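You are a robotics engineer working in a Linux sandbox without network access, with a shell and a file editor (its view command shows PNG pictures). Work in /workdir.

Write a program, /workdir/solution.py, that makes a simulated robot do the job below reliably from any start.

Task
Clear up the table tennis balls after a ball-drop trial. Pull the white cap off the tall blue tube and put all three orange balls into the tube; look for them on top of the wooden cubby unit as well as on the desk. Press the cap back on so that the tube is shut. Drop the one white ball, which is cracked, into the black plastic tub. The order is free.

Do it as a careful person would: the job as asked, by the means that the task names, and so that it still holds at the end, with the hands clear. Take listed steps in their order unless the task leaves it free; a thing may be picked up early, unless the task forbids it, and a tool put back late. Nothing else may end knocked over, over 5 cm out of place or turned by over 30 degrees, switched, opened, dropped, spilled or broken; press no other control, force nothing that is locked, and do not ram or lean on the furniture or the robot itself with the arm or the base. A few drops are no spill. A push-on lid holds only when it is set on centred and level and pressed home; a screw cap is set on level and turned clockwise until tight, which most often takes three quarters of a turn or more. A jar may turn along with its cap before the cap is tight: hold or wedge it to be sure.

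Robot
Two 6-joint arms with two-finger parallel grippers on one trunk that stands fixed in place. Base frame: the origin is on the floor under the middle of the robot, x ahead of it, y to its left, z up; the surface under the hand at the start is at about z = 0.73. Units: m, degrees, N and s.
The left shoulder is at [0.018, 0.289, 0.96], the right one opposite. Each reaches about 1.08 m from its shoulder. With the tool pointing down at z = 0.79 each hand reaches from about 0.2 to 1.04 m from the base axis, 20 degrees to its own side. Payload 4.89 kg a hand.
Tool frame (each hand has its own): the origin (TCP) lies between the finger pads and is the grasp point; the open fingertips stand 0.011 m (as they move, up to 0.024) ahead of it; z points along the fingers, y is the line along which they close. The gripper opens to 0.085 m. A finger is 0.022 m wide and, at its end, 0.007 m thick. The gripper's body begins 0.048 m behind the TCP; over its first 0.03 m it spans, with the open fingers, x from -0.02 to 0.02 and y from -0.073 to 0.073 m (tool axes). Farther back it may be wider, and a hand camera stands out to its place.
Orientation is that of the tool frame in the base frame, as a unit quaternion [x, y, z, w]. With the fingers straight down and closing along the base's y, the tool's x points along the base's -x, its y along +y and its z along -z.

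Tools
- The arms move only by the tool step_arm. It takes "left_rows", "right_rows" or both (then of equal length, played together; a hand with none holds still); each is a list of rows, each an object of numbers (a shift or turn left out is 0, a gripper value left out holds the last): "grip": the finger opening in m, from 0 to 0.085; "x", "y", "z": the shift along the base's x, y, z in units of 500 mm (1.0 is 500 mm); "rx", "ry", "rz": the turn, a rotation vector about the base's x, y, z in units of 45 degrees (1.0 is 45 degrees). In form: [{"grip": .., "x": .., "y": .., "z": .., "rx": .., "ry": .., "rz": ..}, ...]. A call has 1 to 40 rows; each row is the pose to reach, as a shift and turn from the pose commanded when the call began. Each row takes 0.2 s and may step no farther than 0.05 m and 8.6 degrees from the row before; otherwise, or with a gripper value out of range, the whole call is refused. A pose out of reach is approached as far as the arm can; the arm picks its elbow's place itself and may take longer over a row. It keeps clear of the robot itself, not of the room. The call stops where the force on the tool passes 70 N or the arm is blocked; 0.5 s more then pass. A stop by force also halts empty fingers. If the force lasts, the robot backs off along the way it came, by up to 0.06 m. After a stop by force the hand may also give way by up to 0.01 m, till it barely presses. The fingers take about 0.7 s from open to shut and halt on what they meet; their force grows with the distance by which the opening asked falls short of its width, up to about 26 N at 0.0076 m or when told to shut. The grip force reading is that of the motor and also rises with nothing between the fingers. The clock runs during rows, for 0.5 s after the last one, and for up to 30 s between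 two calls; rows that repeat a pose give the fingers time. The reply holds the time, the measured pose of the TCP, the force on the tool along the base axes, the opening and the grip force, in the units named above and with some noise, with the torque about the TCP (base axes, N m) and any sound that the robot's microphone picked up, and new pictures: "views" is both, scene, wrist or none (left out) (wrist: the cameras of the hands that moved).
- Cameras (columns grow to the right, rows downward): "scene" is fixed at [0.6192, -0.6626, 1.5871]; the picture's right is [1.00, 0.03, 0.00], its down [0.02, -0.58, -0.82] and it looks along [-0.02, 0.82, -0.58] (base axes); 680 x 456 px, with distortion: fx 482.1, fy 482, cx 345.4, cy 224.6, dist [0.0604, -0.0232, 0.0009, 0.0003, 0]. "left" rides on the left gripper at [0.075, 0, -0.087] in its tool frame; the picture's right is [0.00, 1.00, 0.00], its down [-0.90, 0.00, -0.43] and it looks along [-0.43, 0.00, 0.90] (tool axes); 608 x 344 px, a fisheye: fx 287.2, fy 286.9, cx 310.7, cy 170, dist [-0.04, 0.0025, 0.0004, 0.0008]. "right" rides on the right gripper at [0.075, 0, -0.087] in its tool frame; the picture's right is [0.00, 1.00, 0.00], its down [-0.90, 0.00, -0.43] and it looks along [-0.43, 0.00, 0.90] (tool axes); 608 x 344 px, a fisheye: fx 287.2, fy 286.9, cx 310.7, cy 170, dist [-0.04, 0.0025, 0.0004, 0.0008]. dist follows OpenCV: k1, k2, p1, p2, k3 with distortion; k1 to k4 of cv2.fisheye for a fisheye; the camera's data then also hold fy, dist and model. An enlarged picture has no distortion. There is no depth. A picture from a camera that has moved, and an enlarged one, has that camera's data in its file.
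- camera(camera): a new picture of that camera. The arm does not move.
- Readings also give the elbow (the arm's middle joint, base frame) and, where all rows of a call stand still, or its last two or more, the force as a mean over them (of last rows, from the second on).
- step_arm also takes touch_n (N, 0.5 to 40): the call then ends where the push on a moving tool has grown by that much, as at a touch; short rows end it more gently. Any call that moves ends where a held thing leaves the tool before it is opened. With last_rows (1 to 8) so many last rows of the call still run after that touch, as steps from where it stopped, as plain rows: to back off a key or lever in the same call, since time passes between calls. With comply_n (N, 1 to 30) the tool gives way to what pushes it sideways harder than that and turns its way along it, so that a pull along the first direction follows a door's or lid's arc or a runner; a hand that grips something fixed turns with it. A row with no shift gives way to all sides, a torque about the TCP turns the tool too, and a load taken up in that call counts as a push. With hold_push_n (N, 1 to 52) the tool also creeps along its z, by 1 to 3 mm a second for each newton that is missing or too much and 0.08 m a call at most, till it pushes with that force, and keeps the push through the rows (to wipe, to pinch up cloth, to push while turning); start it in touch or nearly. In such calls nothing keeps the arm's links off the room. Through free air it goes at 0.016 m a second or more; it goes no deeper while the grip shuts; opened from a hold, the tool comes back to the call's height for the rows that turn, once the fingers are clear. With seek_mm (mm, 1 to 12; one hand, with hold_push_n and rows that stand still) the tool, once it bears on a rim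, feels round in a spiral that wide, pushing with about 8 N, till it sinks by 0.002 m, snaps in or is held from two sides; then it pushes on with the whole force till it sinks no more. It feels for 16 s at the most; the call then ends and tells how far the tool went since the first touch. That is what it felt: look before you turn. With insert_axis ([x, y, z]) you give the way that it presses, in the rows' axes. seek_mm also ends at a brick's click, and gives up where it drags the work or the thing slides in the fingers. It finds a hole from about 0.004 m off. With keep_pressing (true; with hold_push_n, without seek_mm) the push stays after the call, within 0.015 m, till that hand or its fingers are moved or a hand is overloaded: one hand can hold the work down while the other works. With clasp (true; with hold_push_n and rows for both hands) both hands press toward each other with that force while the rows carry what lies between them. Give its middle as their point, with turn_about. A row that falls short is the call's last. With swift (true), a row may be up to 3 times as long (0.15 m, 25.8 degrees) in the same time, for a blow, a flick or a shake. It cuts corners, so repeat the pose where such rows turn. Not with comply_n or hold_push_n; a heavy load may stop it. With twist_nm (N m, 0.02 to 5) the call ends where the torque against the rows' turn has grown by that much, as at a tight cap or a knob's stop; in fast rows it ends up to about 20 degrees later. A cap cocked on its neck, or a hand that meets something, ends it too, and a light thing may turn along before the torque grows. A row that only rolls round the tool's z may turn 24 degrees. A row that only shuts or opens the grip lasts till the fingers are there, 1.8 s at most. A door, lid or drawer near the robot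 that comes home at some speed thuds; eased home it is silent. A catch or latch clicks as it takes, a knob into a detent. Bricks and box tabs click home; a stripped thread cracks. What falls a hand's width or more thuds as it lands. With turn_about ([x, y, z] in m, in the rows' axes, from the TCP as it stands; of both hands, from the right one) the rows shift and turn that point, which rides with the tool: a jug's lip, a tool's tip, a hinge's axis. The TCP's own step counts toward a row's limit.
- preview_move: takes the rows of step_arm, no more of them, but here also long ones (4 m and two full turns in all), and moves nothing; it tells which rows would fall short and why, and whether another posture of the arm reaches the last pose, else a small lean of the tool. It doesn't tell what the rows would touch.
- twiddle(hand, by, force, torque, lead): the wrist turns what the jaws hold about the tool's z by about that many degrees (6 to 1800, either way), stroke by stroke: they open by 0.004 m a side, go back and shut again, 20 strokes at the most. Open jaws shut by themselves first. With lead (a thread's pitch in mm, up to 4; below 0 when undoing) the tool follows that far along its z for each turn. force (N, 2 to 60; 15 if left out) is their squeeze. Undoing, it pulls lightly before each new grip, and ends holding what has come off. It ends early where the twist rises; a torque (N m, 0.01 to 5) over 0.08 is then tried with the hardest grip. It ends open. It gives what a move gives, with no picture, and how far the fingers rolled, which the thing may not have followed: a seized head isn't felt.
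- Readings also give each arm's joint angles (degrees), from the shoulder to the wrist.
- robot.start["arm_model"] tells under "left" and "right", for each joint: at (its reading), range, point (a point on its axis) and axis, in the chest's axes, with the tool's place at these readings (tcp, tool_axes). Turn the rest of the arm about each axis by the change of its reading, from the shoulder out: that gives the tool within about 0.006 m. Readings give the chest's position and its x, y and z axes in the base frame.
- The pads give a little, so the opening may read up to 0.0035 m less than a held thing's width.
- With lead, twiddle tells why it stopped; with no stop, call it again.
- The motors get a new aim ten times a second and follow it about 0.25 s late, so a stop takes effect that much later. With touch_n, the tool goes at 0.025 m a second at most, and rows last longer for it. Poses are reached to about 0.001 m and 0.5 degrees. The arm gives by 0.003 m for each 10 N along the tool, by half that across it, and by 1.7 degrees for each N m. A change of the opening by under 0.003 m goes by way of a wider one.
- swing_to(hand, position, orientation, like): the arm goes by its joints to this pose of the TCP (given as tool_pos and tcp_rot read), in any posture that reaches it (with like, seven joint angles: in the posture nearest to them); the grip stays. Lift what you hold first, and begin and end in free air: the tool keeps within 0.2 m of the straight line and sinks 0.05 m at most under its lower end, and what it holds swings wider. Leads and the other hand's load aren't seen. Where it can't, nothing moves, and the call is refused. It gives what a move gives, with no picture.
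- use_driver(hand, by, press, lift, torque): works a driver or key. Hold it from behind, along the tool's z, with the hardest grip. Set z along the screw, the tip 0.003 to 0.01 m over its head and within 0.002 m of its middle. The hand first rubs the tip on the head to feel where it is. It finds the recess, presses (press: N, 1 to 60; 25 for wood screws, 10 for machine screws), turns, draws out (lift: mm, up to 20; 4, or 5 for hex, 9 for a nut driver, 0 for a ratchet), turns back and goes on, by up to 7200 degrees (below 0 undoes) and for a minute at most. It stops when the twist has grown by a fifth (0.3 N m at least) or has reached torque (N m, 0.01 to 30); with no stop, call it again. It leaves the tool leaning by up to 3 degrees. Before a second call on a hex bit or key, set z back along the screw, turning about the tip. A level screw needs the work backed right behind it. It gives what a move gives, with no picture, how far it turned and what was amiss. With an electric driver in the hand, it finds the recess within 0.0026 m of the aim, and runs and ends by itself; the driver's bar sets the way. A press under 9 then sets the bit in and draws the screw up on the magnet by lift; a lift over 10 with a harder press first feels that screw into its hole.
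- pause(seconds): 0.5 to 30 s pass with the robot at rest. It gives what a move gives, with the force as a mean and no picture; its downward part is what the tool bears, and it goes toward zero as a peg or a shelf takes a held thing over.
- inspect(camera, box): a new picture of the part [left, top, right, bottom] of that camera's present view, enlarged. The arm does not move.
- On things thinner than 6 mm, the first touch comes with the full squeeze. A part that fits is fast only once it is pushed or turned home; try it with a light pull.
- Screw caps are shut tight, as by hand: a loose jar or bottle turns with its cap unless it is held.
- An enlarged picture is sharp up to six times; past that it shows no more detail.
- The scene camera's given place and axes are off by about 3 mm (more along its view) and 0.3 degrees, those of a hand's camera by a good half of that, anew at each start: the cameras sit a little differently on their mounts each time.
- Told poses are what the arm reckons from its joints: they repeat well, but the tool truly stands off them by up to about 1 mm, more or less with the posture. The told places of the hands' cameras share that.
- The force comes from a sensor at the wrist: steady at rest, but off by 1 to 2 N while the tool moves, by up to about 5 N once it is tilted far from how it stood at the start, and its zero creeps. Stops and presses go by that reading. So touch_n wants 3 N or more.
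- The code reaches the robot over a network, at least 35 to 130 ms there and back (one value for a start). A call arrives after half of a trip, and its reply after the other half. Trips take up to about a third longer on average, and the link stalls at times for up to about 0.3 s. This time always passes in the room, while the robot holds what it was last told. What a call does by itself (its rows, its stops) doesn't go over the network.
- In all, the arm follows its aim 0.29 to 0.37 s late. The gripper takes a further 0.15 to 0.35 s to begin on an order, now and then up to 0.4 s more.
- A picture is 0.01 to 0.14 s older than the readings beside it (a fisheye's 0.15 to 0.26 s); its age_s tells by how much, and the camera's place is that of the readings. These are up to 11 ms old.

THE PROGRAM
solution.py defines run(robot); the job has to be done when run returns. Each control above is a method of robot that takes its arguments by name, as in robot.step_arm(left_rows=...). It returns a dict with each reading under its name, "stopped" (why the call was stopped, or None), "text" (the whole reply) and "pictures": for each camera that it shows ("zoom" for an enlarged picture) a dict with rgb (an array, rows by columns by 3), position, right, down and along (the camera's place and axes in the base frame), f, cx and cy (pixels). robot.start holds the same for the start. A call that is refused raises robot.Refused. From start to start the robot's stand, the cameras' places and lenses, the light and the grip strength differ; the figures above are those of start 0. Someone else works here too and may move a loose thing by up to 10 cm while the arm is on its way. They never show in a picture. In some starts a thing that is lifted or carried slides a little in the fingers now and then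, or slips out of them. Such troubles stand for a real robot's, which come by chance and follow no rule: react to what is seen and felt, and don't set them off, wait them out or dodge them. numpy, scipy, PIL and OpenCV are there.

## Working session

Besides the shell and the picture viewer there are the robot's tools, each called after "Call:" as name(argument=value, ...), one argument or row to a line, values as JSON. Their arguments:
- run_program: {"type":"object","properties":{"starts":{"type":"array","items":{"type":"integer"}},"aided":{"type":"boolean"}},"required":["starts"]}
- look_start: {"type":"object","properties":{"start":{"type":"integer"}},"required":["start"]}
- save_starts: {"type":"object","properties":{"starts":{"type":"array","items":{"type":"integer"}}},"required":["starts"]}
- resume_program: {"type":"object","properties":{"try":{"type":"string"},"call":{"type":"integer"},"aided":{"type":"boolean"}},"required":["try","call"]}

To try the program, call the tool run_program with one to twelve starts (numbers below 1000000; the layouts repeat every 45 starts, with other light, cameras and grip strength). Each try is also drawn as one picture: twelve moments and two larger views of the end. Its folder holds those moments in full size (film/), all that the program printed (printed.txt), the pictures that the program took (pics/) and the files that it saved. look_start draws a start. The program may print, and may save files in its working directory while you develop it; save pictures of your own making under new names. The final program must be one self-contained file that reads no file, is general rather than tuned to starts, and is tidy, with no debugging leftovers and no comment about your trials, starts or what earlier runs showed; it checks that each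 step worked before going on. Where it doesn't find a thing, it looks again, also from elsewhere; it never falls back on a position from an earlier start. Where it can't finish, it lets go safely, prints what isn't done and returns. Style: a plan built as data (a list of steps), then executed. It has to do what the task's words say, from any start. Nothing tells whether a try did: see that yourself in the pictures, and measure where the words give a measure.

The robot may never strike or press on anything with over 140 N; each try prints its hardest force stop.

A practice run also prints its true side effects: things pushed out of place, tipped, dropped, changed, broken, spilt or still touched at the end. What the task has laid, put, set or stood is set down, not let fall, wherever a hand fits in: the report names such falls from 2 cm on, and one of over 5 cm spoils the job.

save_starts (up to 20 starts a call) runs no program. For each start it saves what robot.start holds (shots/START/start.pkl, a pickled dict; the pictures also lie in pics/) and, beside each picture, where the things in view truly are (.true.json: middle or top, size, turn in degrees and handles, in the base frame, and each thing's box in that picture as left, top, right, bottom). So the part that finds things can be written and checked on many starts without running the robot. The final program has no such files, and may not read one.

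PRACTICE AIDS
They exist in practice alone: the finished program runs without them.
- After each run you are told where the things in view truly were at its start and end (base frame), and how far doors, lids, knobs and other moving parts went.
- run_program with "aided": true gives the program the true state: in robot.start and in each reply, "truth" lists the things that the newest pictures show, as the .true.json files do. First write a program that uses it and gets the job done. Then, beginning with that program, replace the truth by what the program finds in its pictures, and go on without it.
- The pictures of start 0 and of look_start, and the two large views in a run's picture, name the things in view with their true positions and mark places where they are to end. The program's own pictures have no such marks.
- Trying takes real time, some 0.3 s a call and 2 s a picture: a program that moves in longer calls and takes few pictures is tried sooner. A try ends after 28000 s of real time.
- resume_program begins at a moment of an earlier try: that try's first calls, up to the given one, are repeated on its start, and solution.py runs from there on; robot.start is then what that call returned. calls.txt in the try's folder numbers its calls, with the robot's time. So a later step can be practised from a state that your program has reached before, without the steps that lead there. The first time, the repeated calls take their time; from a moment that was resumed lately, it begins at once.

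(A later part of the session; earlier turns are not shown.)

```bash
cd /workdir && cat runs/017_start2/log.txt | tail -60
```

```text
   #31 attempt-dropwhiteball step l t54 p[0.8148, 0.2151, 1.1364] F[-0.3, 0.1, 0.1] o0.0480 g0 q6 6  
   #33 truth W=[0.827, 0.212, 0.909]
      find_rim -> [[0.8138 0.2145 1.0212 0.0017], 1.0000] (0.1s)
      balls_near -> [Ball([0.8272 0.2114 0.9138] q0.94)] (0.2s)
== hold the tube
!! inject at hold the tube
   #34 whiteballisintub-lookintotub step l t57 p[0.8149, 0.2148, 1.1366] F[-0.3, -0.1, 0.4] o0.0853 g0 q6 6  
   #35 whiteballisintub-lookintotub step l t61 p[0.5008, -0.1196, 0.9491] F[0.0, 0.0, 0.7] o0.0853 g0 q6 -11  
      find_caps -> [[ 0.5004 -0.1195  0.879 ]] (0.0s)
   #38 before-f step l t64 p[0.5011, -0.1198, 0.8748] F[0.2, 0.0, 0.3] o0.0853 g0 q6 -11  
   #39 before-f step l t66 p[0.5008, -0.12, 0.875] F[0.0, -0.2, 0.5] o0.0561 g45 q6 -11  
   #40 before-f step l t67 p[0.5005, -0.1198, 0.8897] F[0.0, 0.1, -0.3] o0.0561 g45 q6 -11  
   #41 before-f step l t68 p[0.4011, -0.12, 0.8903] F[0.1, 0.2, -0.1] o0.0561 g45 q6 -5  
   #42 before-f step l t71 p[0.4012, -0.1204, 0.8755] F[-0.3, 0.2, 1.0] o0.0561 g45 q6 -5 STOP stopped in row 7 (left hand): the force on the tool changed by as much as was asked; the commanded pose now li 
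   #43 before-f step l t72 p[0.4012, -0.1205, 0.8756] F[-0.1, 0.1, 0.3] o0.0853 g0 q6 -5  
   #44 before-f step l t73 p[0.4006, -0.1199, 0.9748] F[-0.1, 0.1, 0.0] o0.0853 g0 q6 -5  
   #45 before-f step l t78 p[0.4998, 0.3502, 1.2007] F[-0.3, -0.4, 0.4] o0.0853 g0 q6 -38  
!! injected
   #46 before-f step l t80 p[0.5316, 0.1001, 1.1296] F[-0.1, 0.1, 0.2] o0.0853 g0 q6 1  
   #48 truth tube=[0.399, -0.12, 0.797] cap=[0.399, -0.12, 0.868]
      find_tube -> [ 0.4001 -0.1204  0.73  ] (0.0s)
   #49 holdtube-viewfrom swin r t84 p[0.3585, -0.2117, 0.9848] F[0.9, -1.1, 1.3] o0.0853 g0 q6 -119  
      find_tube -> [ 0.3989 -0.1197  0.73  ] (0.0s)
   #52 attempt-holdtube step r t86 p[0.362, -0.2039, 0.9347] F[0.5, -0.8, 2.2] o0.0853 g0 q6 -146  right hand out of reach, approached as far as the arm can: row 3 (row 3: the arm would meet the robot's body; short by 0.021 m and 6.0 degrees)
   #53 attempt-holdtube step r t88 p[0.3642, -0.1991, 0.8941] F[0.8, -1.2, 2.4] o0.0853 g0 q6 -154  right hand out of reach, approached as far as the arm can: row 2 (row 2: the arm would meet the robot's body; short by 0.02 m and 2.0 degrees)
!! Trying to hold the tube: the right hand cannot reach its place
   #55 attempt-holdtube step r t91 p[0.3641, -0.1992, 0.8942] F[0.9, -0.3, 2.7] o0.0853 g0 q6 -154  right hand out of reach, approached as far as the arm can: row 1 (row 1: the arm would meet the robot's body; short by 0.005 m and 8.0 degrees)
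   #56 attempt-holdtube step r t93 p[0.3579, -0.211, 0.9854] F[0.9, -0.2, 1.2] o0.0853 g0 q6 -118  
   #57 attempt-holdtube step l t94 p[0.4286, 0.1001, 1.1299] F[0.0, -0.2, 0.0] o0.0853 g0 q6 5  
      find_tube -> [ 0.3998 -0.1206  0.73  ] (0.0s)
   #60 holdtube-viewfrom swin r t96 p[0.3581, -0.211, 0.9852] F[0.6, -0.4, 1.0] o0.0853 g0 q6 -119  
      find_tube -> [ 0.3985 -0.1201  0.73  ] (0.0s)
   #63 attempt-holdtube step r t99 p[0.3615, -0.2052, 0.9378] F[0.4, -0.1, 1.6] o0.0853 g0 q6 -144  right hand out of reach, approached as far as the arm can: row 3 (row 3: the arm would meet the robot's body; short by 0.024 m and 6.0 degrees)
   #64 attempt-holdtube step r t100 p[0.3639, -0.1991, 0.8942] F[0.5, -1.1, 2.1] o0.0853 g0 q6 -153  right hand out of reach, approached as far as the arm can: row 2 (row 2: the arm would meet the robot's body; short by 0.018 m and 2.0 degrees)
!! Trying to hold the tube: the right hand cannot reach its place
   #66 attempt-holdtube step r t103 p[0.3639, -0.1991, 0.8942] F[0.1, -1.5, 1.6] o0.0853 g0 q6 -153  right hand out of reach, approached as far as the arm can: row 1 (row 1: the arm would meet the robot's body; short by 0.004 m and 8.0 degrees)
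   #67 attempt-holdtube step r t105 p[0.3576, -0.2115, 0.9848] F[1.2, -0.7, 0.7] o0.0853 g0 q6 -118  
   #68 attempt-holdtube step l t106 p[0.4281, 0.0998, 1.1302] F[0.2, 0.1, 0.4] o0.0853 g0 q6 5  
      find_tube -> [ 0.3998 -0.1206  0.73  ] (0.0s)
   #71 holdtube-viewfrom swin r t108 p[0.3578, -0.2115, 0.9846] F[0.9, -0.8, 0.3] o0.0853 g0 q6 -118  
      find_tube -> [ 0.3987 -0.1199  0.73  ] (0.0s)
   #74 attempt-holdtube step r t110 p[0.3614, -0.2041, 0.9348] F[0.9, -0.3, 2.5] o0.0853 g0 q6 -146  right hand out of reach, approached as far as the arm can: row 3 (row 3: the arm would meet the robot's body; short by 0.021 m and 6.0 degrees)
   #75 attempt-holdtube step r t112 p[0.3641, -0.199, 0.8947] F[0.9, -0.6, 1.9] o0.0853 g0 q6 -154  right hand out of reach, approached as far as the arm can: row 2 (row 2: the arm would meet the robot's body; short by 0.02 m and 2.0 degrees)
!! Trying to hold the tube: the right hand cannot reach its place
   #77 attempt-holdtube step r t115 p[0.3641, -0.1993, 0.8948] F[1.1, -0.9, 1.3] o0.0853 g0 q6 -154  right hand out of reach, approached as far as the arm can: row 1 (row 1: the arm would meet the robot's body; short by 0.005 m and 8.0 degrees)
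   #78 attempt-holdtube step r t117 p[0.3577, -0.2114, 0.985] F[-0.2, 0.0, 0.5] o0.0853 g0 q6 -120  
   #79 attempt-holdtube step l t118 p[0.429, 0.1005, 1.13] F[-0.1, -0.1, 0.4] o0.0853 g0 q6 5  
      find_tube -> [ 0.3998 -0.1202  0.73  ] (0.0s)
   #82 holdtube-viewfrom swin r t120 p[0.3579, -0.2115, 0.9849] F[0.6, -0.4, 1.1] o0.0853 g0 q6 -120  
      find_tube -> [ 0.3988 -0.1199  0.73  ] (0.0s)
   #85 attempt-holdtube step r t122 p[0.3619, -0.2033, 0.9339] F[0.7, -1.0, 1.9] o0.0853 g0 q6 -146  right hand out of reach, approached as far as the arm can: row 3 (row 3: the arm would meet the robot's body; short by 0.02 m and 5.0 degrees)
   #86 attempt-holdtube step r t123 p[0.3639, -0.1984, 0.8951] F[0.9, -0.7, 1.9] o0.0853 g0 q6 -154  right hand out of reach, approached as far as the arm can: row 2 (row 2: the arm would meet the robot's body; short by 0.021 m and 2.0 degrees)
!! Trying to hold the tube: the right hand cannot reach its place
== take the left hand away
   #88 attempt-holdtube step l t127 p[0.5502, 0.0999, 1.1502] F[0.0, 0.0, 0.1] o0.0853 g0 q6 20  
== let go of the tube
   #89 attempt-holdtube step r t128 p[0.364, -0.1986, 0.8951] F[0.7, -0.9, 1.3] o0.0853 g0 q6 -154  right hand out of reach, approached as far as the arm can: row 1 (row 1: the arm would meet the robot's body; short by 0.005 m and 8.0 degrees)
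   #90 attempt-holdtube step r t130 p[0.3576, -0.2112, 0.9844] F[0.6, -0.4, 1.4] o0.0853 g0 q6 -119  
      find_tube -> [ 0.3987 -0.1195  0.73  ] (0.0s)
!! Not done: hold the tube; pull the cap off; stand the cap on the desk; put the first orange ball into the tube; put the second orange ball into the tube; put the third orange ball into the tube; press the cap back on
```

```bash
cd /workdir && cat src/a_head.py src/c_arm.py
```

```text
"""Clear up the table tennis balls.

The left hand drops the cracked white ball into the tub. The right hand then holds
the tube from the side while the left pulls the cap off, stands it on the desk,
fetches the three orange balls and presses the cap back on. Every place is measured
in the pictures, and measured again from close by just before it is used.
"""
from copy import copy
from dataclasses import dataclass
from functools import partial
from itertools import product
from typing import Callable

import cv2
import numpy as np
from scipy import ndimage
from scipy.spatial.transform import Rotation


@dataclass
class Box:
    """An open box with round corners, measured inside its rim."""
    width: float
    length: float
    height: float
    corner: float

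    def inset(self, points, rim):
        """How far inside its rim (x, y, z, turn) points lie; below zero outside it."""
        local = Rotation.from_euler("z", -rim[3]).apply(points - rim[:3])[..., :2]
        beyond = np.abs(local) - np.array([self.width, self.length]) / 2 + self.corner
        return self.corner - np.linalg.norm(np.maximum(beyond, 0), axis=-1) - np.minimum(beyond.max(-1), 0)


# Sizes of the things, in metres.
DESK_Z = 0.73
BALL_R = 0.020
TUBE_R, TUBE_H = 0.0245, 0.135
CAP_R, CAP_H = 0.028, 0.022
CAP_SEAT = 0.127                    # lower edge of the shut cap over the tube's foot
TRAY = Box(width=0.144, length=0.194, height=0.032, corner=0.02)
TUB = Box(width=0.128, length=0.196, height=0.136, corner=0.03)

OPEN = 0.085            # the fingers' full opening
TUBE_SQUEEZE = 0.040    # the opening asked for to hold the tube
TUBE_GRASP = 0.085      # how far over its foot it is held

# Heights at which the left hand passes over the tube, and over the tub and the cubby unit.
LOW, HIGH = DESK_Z + 0.20, DESK_Z + 0.40

# Poses (position, heading, tilt) from which the left hand looks for things.
VIEWPOINTS = [((0.55, 0.10, 1.15), 0, 5), ((0.68, 0.12, 1.30), 0, 25), ((0.50, 0.35, 1.20), -25, 15),
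              ((0.42, 0.12, 1.15), 0, 0), ((0.62, -0.10, 1.20), -10, 10)]

RIGHT_ASIDE = (0.36, -0.40, 1.25)    # where the right hand waits till it is needed
CAMERA_MOUNT = (0.075, 0.0, -0.087)  # a hand's camera in its tool frame, nominally
BLUR_LOSS = 0.33                     # pixels by which blur shrinks a ball's radius
UP = np.array([0.0, 0.0, 1.0])


class Trouble(Exception):
    """A step cannot be finished."""


def unit(v):
    return v / np.linalg.norm(v, axis=-1, keepdims=True)


def gap(a, b):
    """Level distance between two points."""
    return float(np.hypot(a[0] - b[0], a[1] - b[1]))


def level(degrees):
    """Level unit vector with this heading."""
    return np.array([np.cos(np.radians(degrees)), np.sin(np.radians(degrees)), 0.0])


def at_height(point, z):
    return np.array([point[0], point[1], z])


def on_desk(point):
    return point[2] < DESK_Z + 0.05
# ---------------------------------------------------------------------------
# Arms
# ---------------------------------------------------------------------------

def attitude(heading, tilt=0.0, camera_over=False):
    """The tool leaning from straight down toward a heading, its fingers closing level."""
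    return (Rotation.from_euler("ZY", [heading, -tilt], degrees=True)
            * Rotation.from_quat([0, 1, 0, 0])
            * Rotation.from_euler("z", 180 * camera_over, degrees=True))


class Arm:
    """One arm: its readings, its kinematics and its moves."""

    JOINTS = [0, 1, 3, 4, 5, 6]
    UPRIGHT = (20, 30, 0, 80, 110, 90, 0)       # posture for working from above
    SIDEWAYS = (0, 30, 0, 140, 80, -50, 0)      # posture with the hand level, camera on top

    def __init__(self, robot, hand, readings):
        self.robot, self.hand, self.readings = robot, hand, readings
        self.model = robot.start["arm_model"][hand]
        self.chest = np.array(robot.start["chest position"])
        self.limits = np.array(self.model["range"], float)
        self.base = self.chest + self.model["point"][0]
        self.mounts = []        # estimates of the camera's place in the tool frame
        self.asked = OPEN       # the opening last asked for
        self.heard = ""

    @property
    def pos(self):
        return np.array(self.readings[self.hand + "_tool_pos"])

    @property
    def rot(self):
        return Rotation.from_quat(self.readings[self.hand + "_tcp_rot"])

    @property
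    def joints(self):
        return np.array(self.readings[self.hand + "_joint angles"], float)

    @property
    def opening(self):
        return self.readings[self.hand + "_opening"]

    @property
    def gripping(self):
        """Whether something keeps the fingers from closing as far as they were asked to."""
        return self.opening > self.asked + 0.004

    def bearing(self, point):
        """Heading of a point as seen from this arm's base."""
        return float(np.degrees(np.arctan2(point[1] - self.base[1], point[0] - self.base[0])))

    def forward(self, joints):
        """Tool position and rotation matrix, and each joint's point and axis."""
        turn, shift, points, axes = np.eye(3), self.chest, [], []
        for i in self.JOINTS:
            point, axis = np.array(self.model["point"][i]), unit(np.array(self.model["axis"][i]))
            points.append(turn @ point + shift)
            axes.append(turn @ axis)
            own = cv2.Rodrigues(axis * np.radians(joints[i] - self.model["at"][i]))[0]
            shift, turn = shift + turn @ (point - own @ point), turn @ own
        return (turn @ self.model["tcp"] + shift, turn @ np.array(self.model["tool_axes"]).T,
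                np.array(points), np.array(axes))

    def solve(self, pos, rot, posture=UPRIGHT, margin=8.0):
        """Joint angles near a posture that reach a pose with room to spare, or None."""
        joints, goal = np.array(posture, float), rot.as_matrix()
        spin = goal.T @ self.forward(joints)[1]
        joints[6] += np.degrees(np.arctan2(spin[1, 0], spin[0, 0])) * -np.sign(
            np.dot(self.model["axis"][6], self.model["tool_axes"][2]))
        for _ in range(40):
            now, turn, points, axes = self.forward(joints)
            error = np.r_[pos - now, 0.3 * Rotation.from_matrix(goal @ turn.T).as_rotvec()]
            if np.linalg.norm(error) < 3e-4:
                joints[6] = (joints[6] + 180) % 360 - 180
                room = np.minimum(joints - self.limits[:, 0], self.limits[:, 1] - joints)
                return joints if room[self.JOINTS].min() >= margin else None
            jacobian = np.hstack([np.cross(axes, now - points), 0.3 * axes]).T
            step = np.degrees(np.linalg.solve(jacobian.T @ jacobian + 1e-4 * np.eye(6),
                                              jacobian.T @ error))
            joints[self.JOINTS] += step * min(1.0, 20 / np.abs(step).max())
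        return None

    def reaches(self, pos, rot):
        """Whether the arm reaches a pose from above with its elbow still bent."""
        joints = self.solve(pos, rot)
        return joints is not None and joints[3] > 18

    def drawn_in(self, pos, rot):
        """A place, moved toward the arm's base as far as it takes for the arm to reach it."""
        places = (pos - back * level(self.bearing(pos)) for back in np.arange(0, 0.2, 0.02))
        return next((place for place in places if self.reaches(place, rot)), pos)

    def call(self, control, **arguments):
        try:
            reply = getattr(self.robot, control)(**arguments)
        except self.robot.Refused as refusal:
            raise Trouble(f"{control} was refused: {refusal}") from refusal
        self.readings.update(reply)
        self.heard += " ".join(line for line in reply["text"].splitlines() if "heard" in line)
        return reply

    def view(self, picture):
        """A picture of this hand's camera as a view, refining the camera's place if it can."""
        hand = (self.pos, self.rot, self.opening)
        if self.opening > OPEN - 0.002 and len(self.mounts) < 7:
            mount = camera_mount(View(picture, hand))
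            self.mounts += [] if mount is None else [mount]
        return View(picture, hand, np.median(self.mounts or [CAMERA_MOUNT], axis=0))

    def look(self):
        self.call("pause", seconds=0.5)
        return self.view(self.call("camera", camera=self.hand)["pictures"][self.hand])

    def play(self, rows, **options):
        return self.call("step_arm", **{self.hand + "_rows": rows}, **options)

    def _leg(self, start, end, stride):
        """Poses along a straight leg; a large turn goes the way that the joints allow."""
        (p0, r0), (p1, r1) = start, end
        turn = (r1 * r0.inv()).as_rotvec()
        stops = [r0, r1]
        if np.linalg.norm(turn) > np.radians(20):
            q0, q1 = self.solve(p0, r0, margin=-5), self.solve(p1, r1, margin=0)
            if q0 is not None and q1 is not None and self.joints[5] > 0:
                stops[1:1] = [Rotation.from_matrix(self.forward(q0 + (q1 - q0) * s)[1])
                              for s in (0.25, 0.5, 0.75)]
        turns = [(b * a.inv()).as_rotvec() for a, b in zip(stops, stops[1:])]
        widest = np.degrees(max(np.linalg.norm(t) for t in turns)) * len(turns)
        count = max(1, int(np.ceil(max(np.linalg.norm(p1 - p0) / stride, widest / 8))))
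        poses = []
        for share in np.arange(1, count + 1) / count:
            i = min(int(share * len(turns)), len(turns) - 1)
            poses.append((p0 + (p1 - p0) * share,
                          Rotation.from_rotvec(turns[i] * (share * len(turns) - i)) * stops[i]))
        return poses

    def follow(self, waypoints, stride=0.04, **options):
        """Go through (position, rotation) waypoints. Returns why it stopped, or None."""
        poses, last = [], (self.pos, self.rot)
        for pos, rot in waypoints:
            end = (np.array(pos, float), last[1] if rot is None else rot)
            poses += self._leg(last, end, stride)
            last = end
        origin = (self.pos, self.rot)
        while poses:
            rows = []
            for pos, rot in poses[:40]:
                turn = (rot * origin[1].inv()).as_rotvec(degrees=True)
                if np.linalg.norm(turn) > 170:
                    break
                values = np.r_[(pos - origin[0]) / 0.5, turn / 45]
                rows.append(dict(zip(("x", "y", "z", "rx", "ry", "rz"), map(float, values))))
            stopped = self.play(rows, **options)["stopped"]
            if stopped:
                return stopped
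            origin, poses = poses[len(rows) - 1], poses[len(rows):]
        return None

    def go(self, pos, rot=None, via=(), stride=0.04):
        """Go through free air, and make sure of having arrived."""
        for waypoints in ([*via, (pos, rot)], [(pos, rot)]):
            stopped = self.follow(waypoints, stride)
            if stopped:
                raise Trouble(f"the {self.hand} hand {stopped}")
            if np.linalg.norm(self.pos - pos) < 0.003:
                return
        raise Trouble(f"the {self.hand} hand cannot reach its place")

    def feel(self, pos, rot=None, stride=0.005):
        """Creep toward a place till something is touched. Returns the distance left."""
        self.follow([(pos, rot)], stride, touch_n=4)
        return float(np.linalg.norm(self.pos - pos))

    def grip(self, opening):
        if opening != self.asked:
            self.asked = opening
            self.play([{"grip": opening}])

    def swing(self, pos, rot, posture):
        """Go to a pose by the joints, changing to another posture."""
        joints = self.solve(pos, rot, posture, margin=2)
        self.call("swing_to", hand=self.hand, position=pos.tolist(), orientation=rot.as_quat().tolist(),
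                  like=list(map(float, posture if joints is None else joints)))
        if np.linalg.norm(self.pos - pos) > 0.01:
            raise Trouble(f"the {self.hand} hand did not swing into place")


def hand_points(opening):
    """Points on the outside of a hand, in its tool frame."""
    half, tip, sides = opening / 2, finger_reach(opening), np.array([-1, 1])
    return np.vstack([
        box_corners((-0.011, 0, 0.011), sides * (half + 0.007), (tip,)),
        box_corners((-0.007, 0.007), sides * (half + 0.014), (tip - 0.005,)),
        box_corners((-0.015, 0.015), sides * (half + 0.031), (tip - 0.036,)),
        box_corners((-0.02, 0.02), (-0.073, 0, 0.073), (-0.048,)),
        box_corners((-0.04, 0, 0.04), (-0.04, 0, 0.04), (-0.08,)),
        box_corners((0.06, 0.1), (-0.025, 0.025), (-0.065,))])


def room_for(points, posts, tray=None):
    """The least gap from points round a grasp to upright posts (top, radius) and a tray's wall.

    The wall is low and can be felt for, so it never counts as more than a slight overlap.
    """
    gaps = [[1.0]] + [np.hypot(*(points[points[:, 2] < top[2]] - top)[:, :2].T) - radius
                      for top, radius in posts]
    if tray is not None:
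        inside = TRAY.inset(points, tray)[points[:, 2] < tray[2]]
        gaps.append(np.maximum(inside if inside.sum() > 0 else -inside - 0.005, -0.004))
    return float(np.concatenate(gaps).min())
```

```bash
cd /workdir && cat src/d_job.py
```

```text
# ---------------------------------------------------------------------------
# The job
# ---------------------------------------------------------------------------

@dataclass
class Grasp:
    """How the left hand takes a thing: a ball by its middle, the cap by its face."""
    opening: float
    squeeze: float
    width: float
    short: float        # how far short of that point the TCP stays
    height: float       # of that point over what the thing stands on


BALL_GRASP = Grasp(opening=0.048, squeeze=0.025, width=2 * BALL_R, short=0.012, height=BALL_R)
CAP_GRASP = Grasp(opening=OPEN, squeeze=0.040, width=2 * CAP_R, short=0.001, height=CAP_H)
GRASPS = {"white ball": BALL_GRASP, "orange ball": BALL_GRASP, "cap": CAP_GRASP}


class Job:
    """What is known of the things, the actions on them and the checks of those actions.

    An action starts from whatever state it finds, so that it can be tried again.
    """

    def __init__(self, robot):
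        readings, pictures = dict(robot.start), robot.start["pictures"]
        self.left, self.right = Arm(robot, "left", readings), Arm(robot, "right", readings)
        self.first_views = [View(pictures["scene"]), self.left.view(pictures["left"]),
                            self.right.view(pictures["right"])]
        self.leads = {name: [] for name in ("tube", "tub", *GRASPS)}    # likely places of each thing
        self.tube = None        # its foot
        self.tub = None         # its rim: x, y, z and turn
        self.heading = None     # from which the right hand holds the tube
        self.way_out = []       # poses that take the right hand away from the tube
        self.held = None        # what the left hand holds
        self.if_lost = []       # where to look first if that slips out
        self.seat = None        # the left TCP and the cap's lower edge, with the cap on
        self.snapped = False

    # Looking for things

    def sightings(self, name, views):
        """The places where some views show a thing, the likeliest first."""
        if name == "tube":
            places = [find_tube(views)]
        elif name == "tub":
            places = [find_tub(views)]
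        elif name == "cap":
            places = [face for view in views if view.hand
                      for face in find_caps(view, at_height(view.hand[0], DESK_Z + CAP_H), 0.2)]
        elif name == "white ball":
            balls = [ball for ball in find_balls(views, "white") if on_desk(ball.centre)]
            places = [ball.centre for ball in balls[:3] if ball.quality > balls[0].quality / 2]
        else:
            places = sorted((ball.centre for ball in find_balls(views, "orange") if self.loose(ball.centre)),
                            key=lambda place: place[0])
        return [place for place in places if place is not None]

    def spots(self, name, view, place, span):
        """Where one view shows a ball or the cap near a place, the likeliest first."""
        if name == "cap":
            return find_caps(view, place, span)
        if name == "white ball":    # its faint outline tells its distance less well than the desk does
            z = DESK_Z + BALL_R + 0.002
            centres = [view.along_sight(ball.centre, z)
                       for ball in balls_near(view, "white", at_height(place, z), span, 0.28)]
        else:
            centres = [ball.centre for ball in balls_near(view, "orange", place, span, 0.7)]
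        return list(filter(self.loose, centres))

    def loose(self, centre):
        """Whether a ball lies outside the tube and the tub."""
        return ((self.tube is None or gap(centre, self.tube) > 0.03)
                and (self.tub is None or TUB.inset(centre, self.tub) < 0))

    def view_from(self, pos, heading, tilt):
        self.travel(np.array(pos), attitude(heading, tilt), None if self.held else OPEN)
        return self.left.look()

    def survey(self):
        self.right.go(np.array(RIGHT_ASIDE))
        views = self.first_views + [self.view_from(*viewpoint) for viewpoint in VIEWPOINTS[:3]]
        for name in ("tube", "tub", "white ball", "orange ball"):
            self.leads[name] = self.sightings(name, views)
        self.tube = next(iter(self.leads["tube"]), None)
        self.tub = self.leads["tub"].pop() if self.leads["tub"] else None

    def tube_and_tub_are_found(self):
        return self.tube is not None and self.tub is not None

    def search(self, name):
        """The next likely place of a thing; where none is left, look round for it afresh."""
        views = []
        for viewpoint in VIEWPOINTS:
            if not self.leads[name]:
                views.append(self.view_from(*viewpoint))
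                if len(views) >= 3:
                    scene = View(self.left.call("camera", camera="scene")["pictures"]["scene"])
                    self.leads[name] = self.sightings(name, views + [scene])
        if not self.leads[name]:
            raise Trouble(f"no {name} is to be seen")
        return self.leads[name].pop(0)

    # Taking, carrying and setting down

    def travel(self, pos, rot, opening=None):
        """Take the left hand to a pose, over the top of whatever stands between."""
        left = self.left
        z = HIGH if max(left.pos[2], pos[2]) > LOW + 0.07 else LOW
        via = [(at_height(left.pos, LOW), None)] * bool(left.pos[2] < LOW - 0.005)
        if left.pos[2] < z - 0.005:
            via.append((left.drawn_in(at_height(left.pos, z), left.rot), None))
        if opening not in (None, left.asked):
            left.follow(via)
            left.grip(opening)
            via = []
        if pos[2] < z:
            via.append((left.drawn_in(at_height(pos, z), rot), rot))
        left.go(pos, rot, via)
        self.check_grip()

    def check_grip(self):
        if self.held and not self.left.gripping:
            raise Trouble(f"the {self.held} slipped out of the fingers")

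    def take_stock(self):
        """After trouble: let things come to rest, and note it if the hand has lost what it held."""
        self.left.call("pause", seconds=2.0)
        if self.held and not self.left.gripping:
            self.leads[self.held] = self.if_lost + self.leads[self.held]
            self.held = None

    def let_go(self):
        self.left.grip(GRASPS[self.held].opening)
        self.held, self.if_lost = None, []

    def tall_things(self):
        """What the left hand has to keep clear of, as posts (top, radius)."""
        posts = []
        if self.tube is not None:
            posts.append((self.tube + (CAP_SEAT + CAP_H) * UP, CAP_R))
        if self.right.gripping:
            posts += [(self.right.pos - back * level(self.heading) + rise * UP, radius)
                      for back, rise, radius in ((0.01, 0.02, 0.05), (0.08, 0.1, 0.07), (0.2, 0.1, 0.08))]
        if self.tub is not None:
            posts += [(self.tub[:3] + side * level(np.degrees(self.tub[3]) + 90), 0.075)
                      for side in (-0.04, 0.04)]
        return posts

    def surroundings(self, view, place):
        """The small things beside a place, as posts, and the tray's rim if it is in view."""
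        if not on_desk(place):
            return [], None
        posts = [(ball.centre + BALL_R * UP, BALL_R) for ball in balls_in(view, "orange")
                 if ball.quality > 0.65 and on_desk(ball.centre)]
        posts += [(face, CAP_R) for face in self.leads["cap"][:1]]
        tray, on_edge = find_rim([view], TRAY, at_height(place, DESK_Z + TRAY.height), 0.126, 0.007)
        return [post for post in posts if gap(post[0], place) > 0.03], tray if on_edge > 0.5 else None

    def stance(self, place, short, opening, posts=(), tray=None):
        """The attitude with the most room for the left hand, `short` of a place."""
        bearing = self.left.bearing(place)
        if on_desk(place):
            options = [attitude(bearing + turn) for turn in sorted(range(-90, 91, 5), key=abs)]
        else:
            options = [attitude(bearing + turn, tilt, camera_over=True)
                       for tilt in (35, 45, 55) for turn in (25, 35, 15, -10, -20, 45)]
        points, posts = hand_points(opening) - short * UP, [*self.tall_things(), *posts]
        rooms = [(min(room_for(place + rot.apply(points), posts, tray), 0.01), rot)
                 for rot in options if self.left.reaches(place - rot.apply(0.01 * UP), rot)]
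        room, rot = max(rooms, key=lambda option: option[0], default=(-1, None))
        if room < -0.005:
            raise Trouble("there is no room for the hand")
        return rot

    def pick(self, name):
        """Find a ball or the cap, measure it from afar and from close by, and lift it."""
        left, grasp, lead, empty = self.left, GRASPS[name], self.search(name), []
        for _ in range(4):
            rot = self.stance(lead, 0.22, grasp.opening)
            self.travel(lead - rot.apply(0.22 * UP), rot, grasp.opening)
            view = left.look()
            place = next((place for place in self.spots(name, view, lead, 0.13)
                          if all(gap(place, other) > 0.015 for other in empty)), None)
            if place is None:
                break
            posts, tray = self.surroundings(view, place)
            rot = self.stance(place, grasp.short, grasp.opening, posts, tray)
            left.go(place - rot.apply(0.18 * UP), rot)
            if left.feel(place - rot.apply(0.06 * UP), rot, stride=0.02) > 0.01:
                raise Trouble(f"something is in the way of the {name}")
            close = self.spots(name, left.look(), place, 0.02)
            if not close:
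                empty.append(place)
            elif self.take(name, close[0], rot, tray):
                return
        raise Trouble(f"no {name} could be taken where one was expected")

    def take(self, name, place, rot, tray):
        """Close the fingers on a thing just ahead of them and lift it. Returns whether that worked."""
        left, grasp = self.left, GRASPS[name]
        left.go(place - rot.apply(0.04 * UP), rot)
        if left.feel(place - rot.apply(grasp.short * UP), rot) > 0.005:
            if grasp is BALL_GRASP and tray is not None and TRAY.inset(place, tray) > 0:
                self.roll_toward(place, tray[:3])
            return False
        left.grip(grasp.squeeze)
        if abs(left.opening - grasp.width) > 0.0045:
            left.grip(grasp.opening)
            return False
        self.held, self.if_lost = name, [place]
        left.go(left.pos + 0.05 * UP, stride=0.02)
        self.check_grip()
        return True

    def roll_toward(self, ball, goal):
        """Roll a ball that is hemmed in a little way toward a place, under the shut fingertips."""
        left, way = self.left, unit(at_height(goal - ball, 0))
        crown = ball + (BALL_R + finger_reach(0)) * UP
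        left.go(crown + 0.015 * UP)
        left.grip(0.0)
        left.go(crown + 0.005 * UP - 0.005 * way)
        left.feel(left.pos - 0.01 * UP, stride=0.002)
        left.follow([(left.pos + 0.03 * way, None)], stride=0.005, hold_push_n=3)

    def bare_place(self):
        """A place on the desk, to the left of the tube, with nothing on or beside it."""
        y = 0.0 if self.tube is None else self.tube[1]
        for near in ((0.43, y + 0.18), (0.43, y + 0.33), (0.56, y + 0.45)):
            near = at_height(near, DESK_Z)
            view = self.view_from(at_height(near, LOW + 0.04), self.left.bearing(near) / 2, 0)
            places = grid_around(near, 0.09, 0.015).reshape(-1, 3)
            places = [place for place, odd in zip(places, clutter(view, places, near))
                      if odd < 0.002 and place[1] > y + 0.15]
            if places:
                return min(places, key=partial(gap, near))
        raise Trouble("there is no bare place on the desk")

    def set_down(self):
        """Stand what the left hand holds on the desk."""
        if self.held:
            left, grasp = self.left, GRASPS[self.held]
            place = self.bare_place() + grasp.height * UP
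            self.if_lost = [place]
            left.go(place + (grasp.short + 0.035) * UP, via=[(at_height(place, LOW), None)])
            self.check_grip()
            if left.feel(place + (grasp.short - 0.008) * UP, stride=0.003) > 0.03:
                raise Trouble(f"something is under the {self.held}")
            self.leads[self.held] = [place]
            self.let_go()
            left.go(place + 0.07 * UP)

    def hand_is_free(self):
        return not self.held

    # The white ball

    def look_into_tub(self):
        """Stand over the tub and measure its rim afresh. Returns the view."""
        for _ in range(3):
            guess = self.search("tub") if self.tub is None else self.tub
            self.travel(guess[:3] + 0.115 * UP, attitude(np.degrees(guess[3]), 15))
            view = self.left.look()
            rim, on_edge = find_rim([view], TUB, guess, 0.12, 0.012)
            self.tub = rim if on_edge > 0.45 else None
            if self.tub is not None and gap(rim, guess) < 0.03:
                return view
        raise Trouble("the tub is not where it was seen")

    def drop_white_ball(self):
        left = self.left
        if not self.held:
            self.pick("white ball")
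        self.look_into_tub()
        heading = np.degrees(self.tub[3])
        mouth = self.tub[:3] + 0.01 * level(heading)
        left.go(mouth + 0.04 * UP, attitude(heading))
        rim, on_edge = find_rim([left.look()], TUB, self.tub, 0.024, 0.012)
        if on_edge < 0.35 or gap(rim, self.tub) > 0.015:
            raise Trouble("the tub is not under the hand")
        if left.feel(mouth - 0.05 * UP, stride=0.01) > 0.03:
            raise Trouble("the hand does not go into the tub")
        self.let_go()

    def white_ball_is_in_tub(self):
        if self.held:
            return False
        view = self.look_into_tub()
        floor = self.tub[:3] - (TUB.height - BALL_R - 0.004) * UP
        return any(TUB.inset(ball.centre, self.tub) > 0
                   for ball in balls_near(view, "white", floor, 0.09, 0.6))

    # The tube

    def approach(self, foot):
        """A heading for the right hand, and its poses from above the tube to round it."""
        for turn in (8, 16, 0, 24, -8, 32, 40, 48, 56):
            heading = self.right.bearing(foot) + turn
            poses = [(foot - back * level(heading) + z * UP, attitude(heading, tilt, camera_over=True))
                     for back, z, tilt in ((0.10, 0.255, 65), (0.085, 0.16, 90),
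                                           (0.075, TUBE_GRASP, 90), (0.0, TUBE_GRASP, 90))]
            if all(self.right.solve(*pose, Arm.SIDEWAYS, margin=4) is not None for pose in poses):
                return heading, poses
        raise Trouble("the right hand cannot reach the tube")

    def sight_tube(self, view, near, leeway):
        """Measure the tube afresh; it is trouble if it stands farther than `leeway` from a place."""
        self.tube = find_tube([view], near)
        self.leads["tube"] = [] if self.tube is None else [self.tube]
        if self.tube is None or gap(self.tube, near) > leeway:
            raise Trouble("the tube is not where it was seen")
        return self.tube

    def hold_tube(self):
        right = self.right
        self.release_tube()
        foot = self.search("tube")
        foot = self.sight_tube(self.view_from(at_height(foot, HIGH) + [0.03, 0.22, 0], -20, 0), foot, 0.15)
        self.heading, (above, between, before, (_, rot)) = self.approach(foot)
        right.swing(*above, Arm.SIDEWAYS)
        self.sight_tube(right.look(), foot, 0.015)
        self.way_out = [between, above]
        right.go(*before, via=[between])
        grasp = self.sight_tube(right.look(), foot, 0.015) + TUBE_GRASP * UP
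        self.way_out.insert(0, before)
        right.go(grasp, rot, via=[(grasp - 0.055 * level(self.heading), rot)], stride=0.012)
        if measure_cap_from_side(right.look(), self.tube + CAP_SEAT * UP) is None:
            raise Trouble("the tube is not between the fingers")
        right.grip(TUBE_SQUEEZE)
        self.tube = at_height(right.pos, DESK_Z)

    def tube_is_held(self):
        return self.right.gripping

    def release_tube(self):
        if self.way_out:
            self.right.grip(OPEN)
            self.right.go(*self.way_out[-1], via=self.way_out[:-1], stride=0.02)
            self.way_out = []

    def tube_stands_free(self):
        return not self.way_out and find_tube([self.right.look()], self.tube) is not None

    def over_tube(self):
        """The left hand's attitude over the tube, with its camera clear of the right hand."""
        return attitude(self.heading - 90)

    def put_ball_in_tube(self):
        left, rot = self.left, self.over_tube()
        if not self.held:
            self.pick("orange ball")
        self.travel(at_height(self.tube, LOW), rot)
        ball = measure_ball(left.look(), "orange", left.pos - BALL_GRASP.short * UP, reach=12)
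        offset = at_height(ball.centre - left.pos, 0) if ball.quality > 0.45 else 0
        release = self.tube - offset + (TUBE_H + finger_reach(left.opening) + 0.003) * UP
        left.go(release + 0.02 * UP, rot)
        if left.feel(release) > 0.008:
            raise Trouble("the ball does not go into the tube")
        self.let_go()

    def tube_holds(self, count):
        """Look down the tube and count the balls in it."""
        if self.held:
            return False
        self.travel(at_height(self.tube, LOW) + CAMERA_MOUNT[0] * level(self.heading - 90), self.over_tube())
        return count_in_tube(self.left.look(), self.tube) >= count

    # The cap

    def pull_cap(self):
        left, rot = self.left, self.over_tube()
        edge = self.tube + CAP_SEAT * UP
        face = edge + CAP_H * UP
        self.travel(face + 0.07 * UP, rot, OPEN)
        face = np.mean([face, *find_caps(left.look(), face, 0.012)[:1]], axis=0)
        from_side = measure_cap_from_side(self.right.look(), edge)
        left.go(face + CAP_GRASP.short * UP, rot, via=[(face + 0.035 * UP, rot)], stride=0.015)
        left.grip(CAP_GRASP.squeeze)
        if not left.gripping:
            raise Trouble("the fingers missed the cap")
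        start = left.pos
        self.seat = self.seat or (start, edge if from_side is None else from_side[0])
        left.follow([(start + 0.035 * UP, rot)], stride=0.004)
        if self.tube_is_open():
            self.held, self.if_lost = "cap", []
            return self.check_grip()
        if left.gripping:
            left.feel(start)
        left.grip(OPEN)
        raise Trouble("the cap did not come off")

    def tube_is_open(self):
        return TUBE_H - 0.002 < blue_height(self.right.look(), self.tube) < TUBE_H + 0.019

    def centre_cap(self):
        """Hold the cap level and centred just over the tube, as the right camera sees it.

        Returns where the TCP will be with the cap home.
        """
        left, (seat, edge), rot = self.left, self.seat, self.over_tube()
        hover, ahead = 0.02 * UP, level(self.heading)
        self.travel(seat + hover + 0.01 * UP, rot)
        expected = edge + hover + 0.005 * UP
        for _ in range(6):
            view = self.right.look()
            view.hide_fingers(left.pos, left.rot, left.opening)
            seen = measure_cap_from_side(view, expected)
            if seen is None:
                break
            expected = edge + hover
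            offset, lean = seen[0] - expected, seen[1]
            offset += (left.pos - seat - offset) @ ahead * ahead    # the fingers centre it in depth
            leaning = np.linalg.norm(lean) > np.radians(3)
            if not leaning and np.linalg.norm(offset[:2]) < 0.0007 and abs(offset[2]) < 0.005:
                return left.pos - hover - offset[2] * UP
            rot = Rotation.from_rotvec(-lean * leaning) * rot
            left.go(left.pos - offset, rot)
        return at_height(left.pos, seat[2])

    def press_cap_on(self):
        left = self.left
        if not self.held and self.tube_is_open():
            self.pick("cap")
        elif not self.held:
            self.pull_cap()
        home = self.centre_cap()
        left.heard = ""
        if left.feel(home - 0.004 * UP, stride=0.002) > 0.009:
            left.play([{}] * 4, hold_push_n=12, seek_mm=4)
        left.play([{}] * 8, hold_push_n=18)
        self.snapped = "snap" in left.heard
        if not self.snapped:
            left.go(home + 0.025 * UP, stride=0.005)
            raise Trouble("the cap did not snap on")
        self.let_go()
        left.go(at_height(home, LOW + 0.04))

    def tube_is_shut(self):
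        """Whether the cap has snapped on, and sits level and as low as it sat at first."""
        if self.held or not self.snapped:
            return False
        seen = measure_cap_from_side(self.right.look(), self.seat[1])
        return (seen is not None and np.linalg.norm(seen[0] - self.seat[1]) < 0.003
                and np.linalg.norm(seen[1]) < np.radians(5))

    def stand_clear(self):
        self.travel(np.array(VIEWPOINTS[0][0]), attitude(0))

    def left_hand_is_clear(self):
        return not self.held and self.left.pos[2] > HIGH


# ---------------------------------------------------------------------------
# The plan
# ---------------------------------------------------------------------------

@dataclass
class Step:
    name: str
    action: Callable
    check: Callable         # whether the step's aim is reached
    needs: str = None       # a step that has to be done before
    tries: int = 4


PLAN = [
    Step("look over the desk and the cubby unit", Job.survey, Job.tube_and_tub_are_found, tries=2),
    Step("drop the white ball into the tub", Job.drop_white_ball, Job.white_ball_is_in_tub, tries=6),
    Step("hold the tube", Job.hold_tube, Job.tube_is_held),
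    Step("pull the cap off", Job.pull_cap, Job.tube_is_open, needs="hold the tube"),
    Step("stand the cap on the desk", Job.set_down, Job.hand_is_free, needs="pull the cap off"),
    *[Step(f"put the {which} orange ball into the tube", Job.put_ball_in_tube,
           partial(Job.tube_holds, count=count), needs="stand the cap on the desk", tries=6)
      for count, which in enumerate(("first", "second", "third"), 1)],
    Step("press the cap back on", Job.press_cap_on, Job.tube_is_shut, needs="pull the cap off", tries=6),
    Step("take the left hand away", Job.stand_clear, Job.left_hand_is_clear, tries=2),
    Step("let go of the tube", Job.release_tube, Job.tube_stands_free, tries=2),
]
SET_DOWN = Step("set down what the hand still holds", Job.set_down, Job.hand_is_free, tries=3)


def attempt(job, part, purpose):
    """Run an action or a check. Returns its result, or None after trouble."""
    try:
        return part(job)
    except Trouble as trouble:
        print(f"Trying to {purpose}: {trouble}")
        job.take_stock()
        return None


def carry_out(job, step):
    """Try a step till its check holds. Returns whether it is done."""
    for _ in range(step.tries):
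        attempt(job, step.action, step.name)
        if attempt(job, step.check, step.name):
            return True
    return False


def run(robot):
    job, done = Job(robot), []
    for step in PLAN:
        if step.needs in (None, *done) and carry_out(job, step):
            done.append(step.name)
        elif job.held:
            carry_out(job, SET_DOWN)
    undone = [step.name for step in PLAN if step.name not in done]
    print("Not done: " + "; ".join(undone) if undone else "The job is done.")
```

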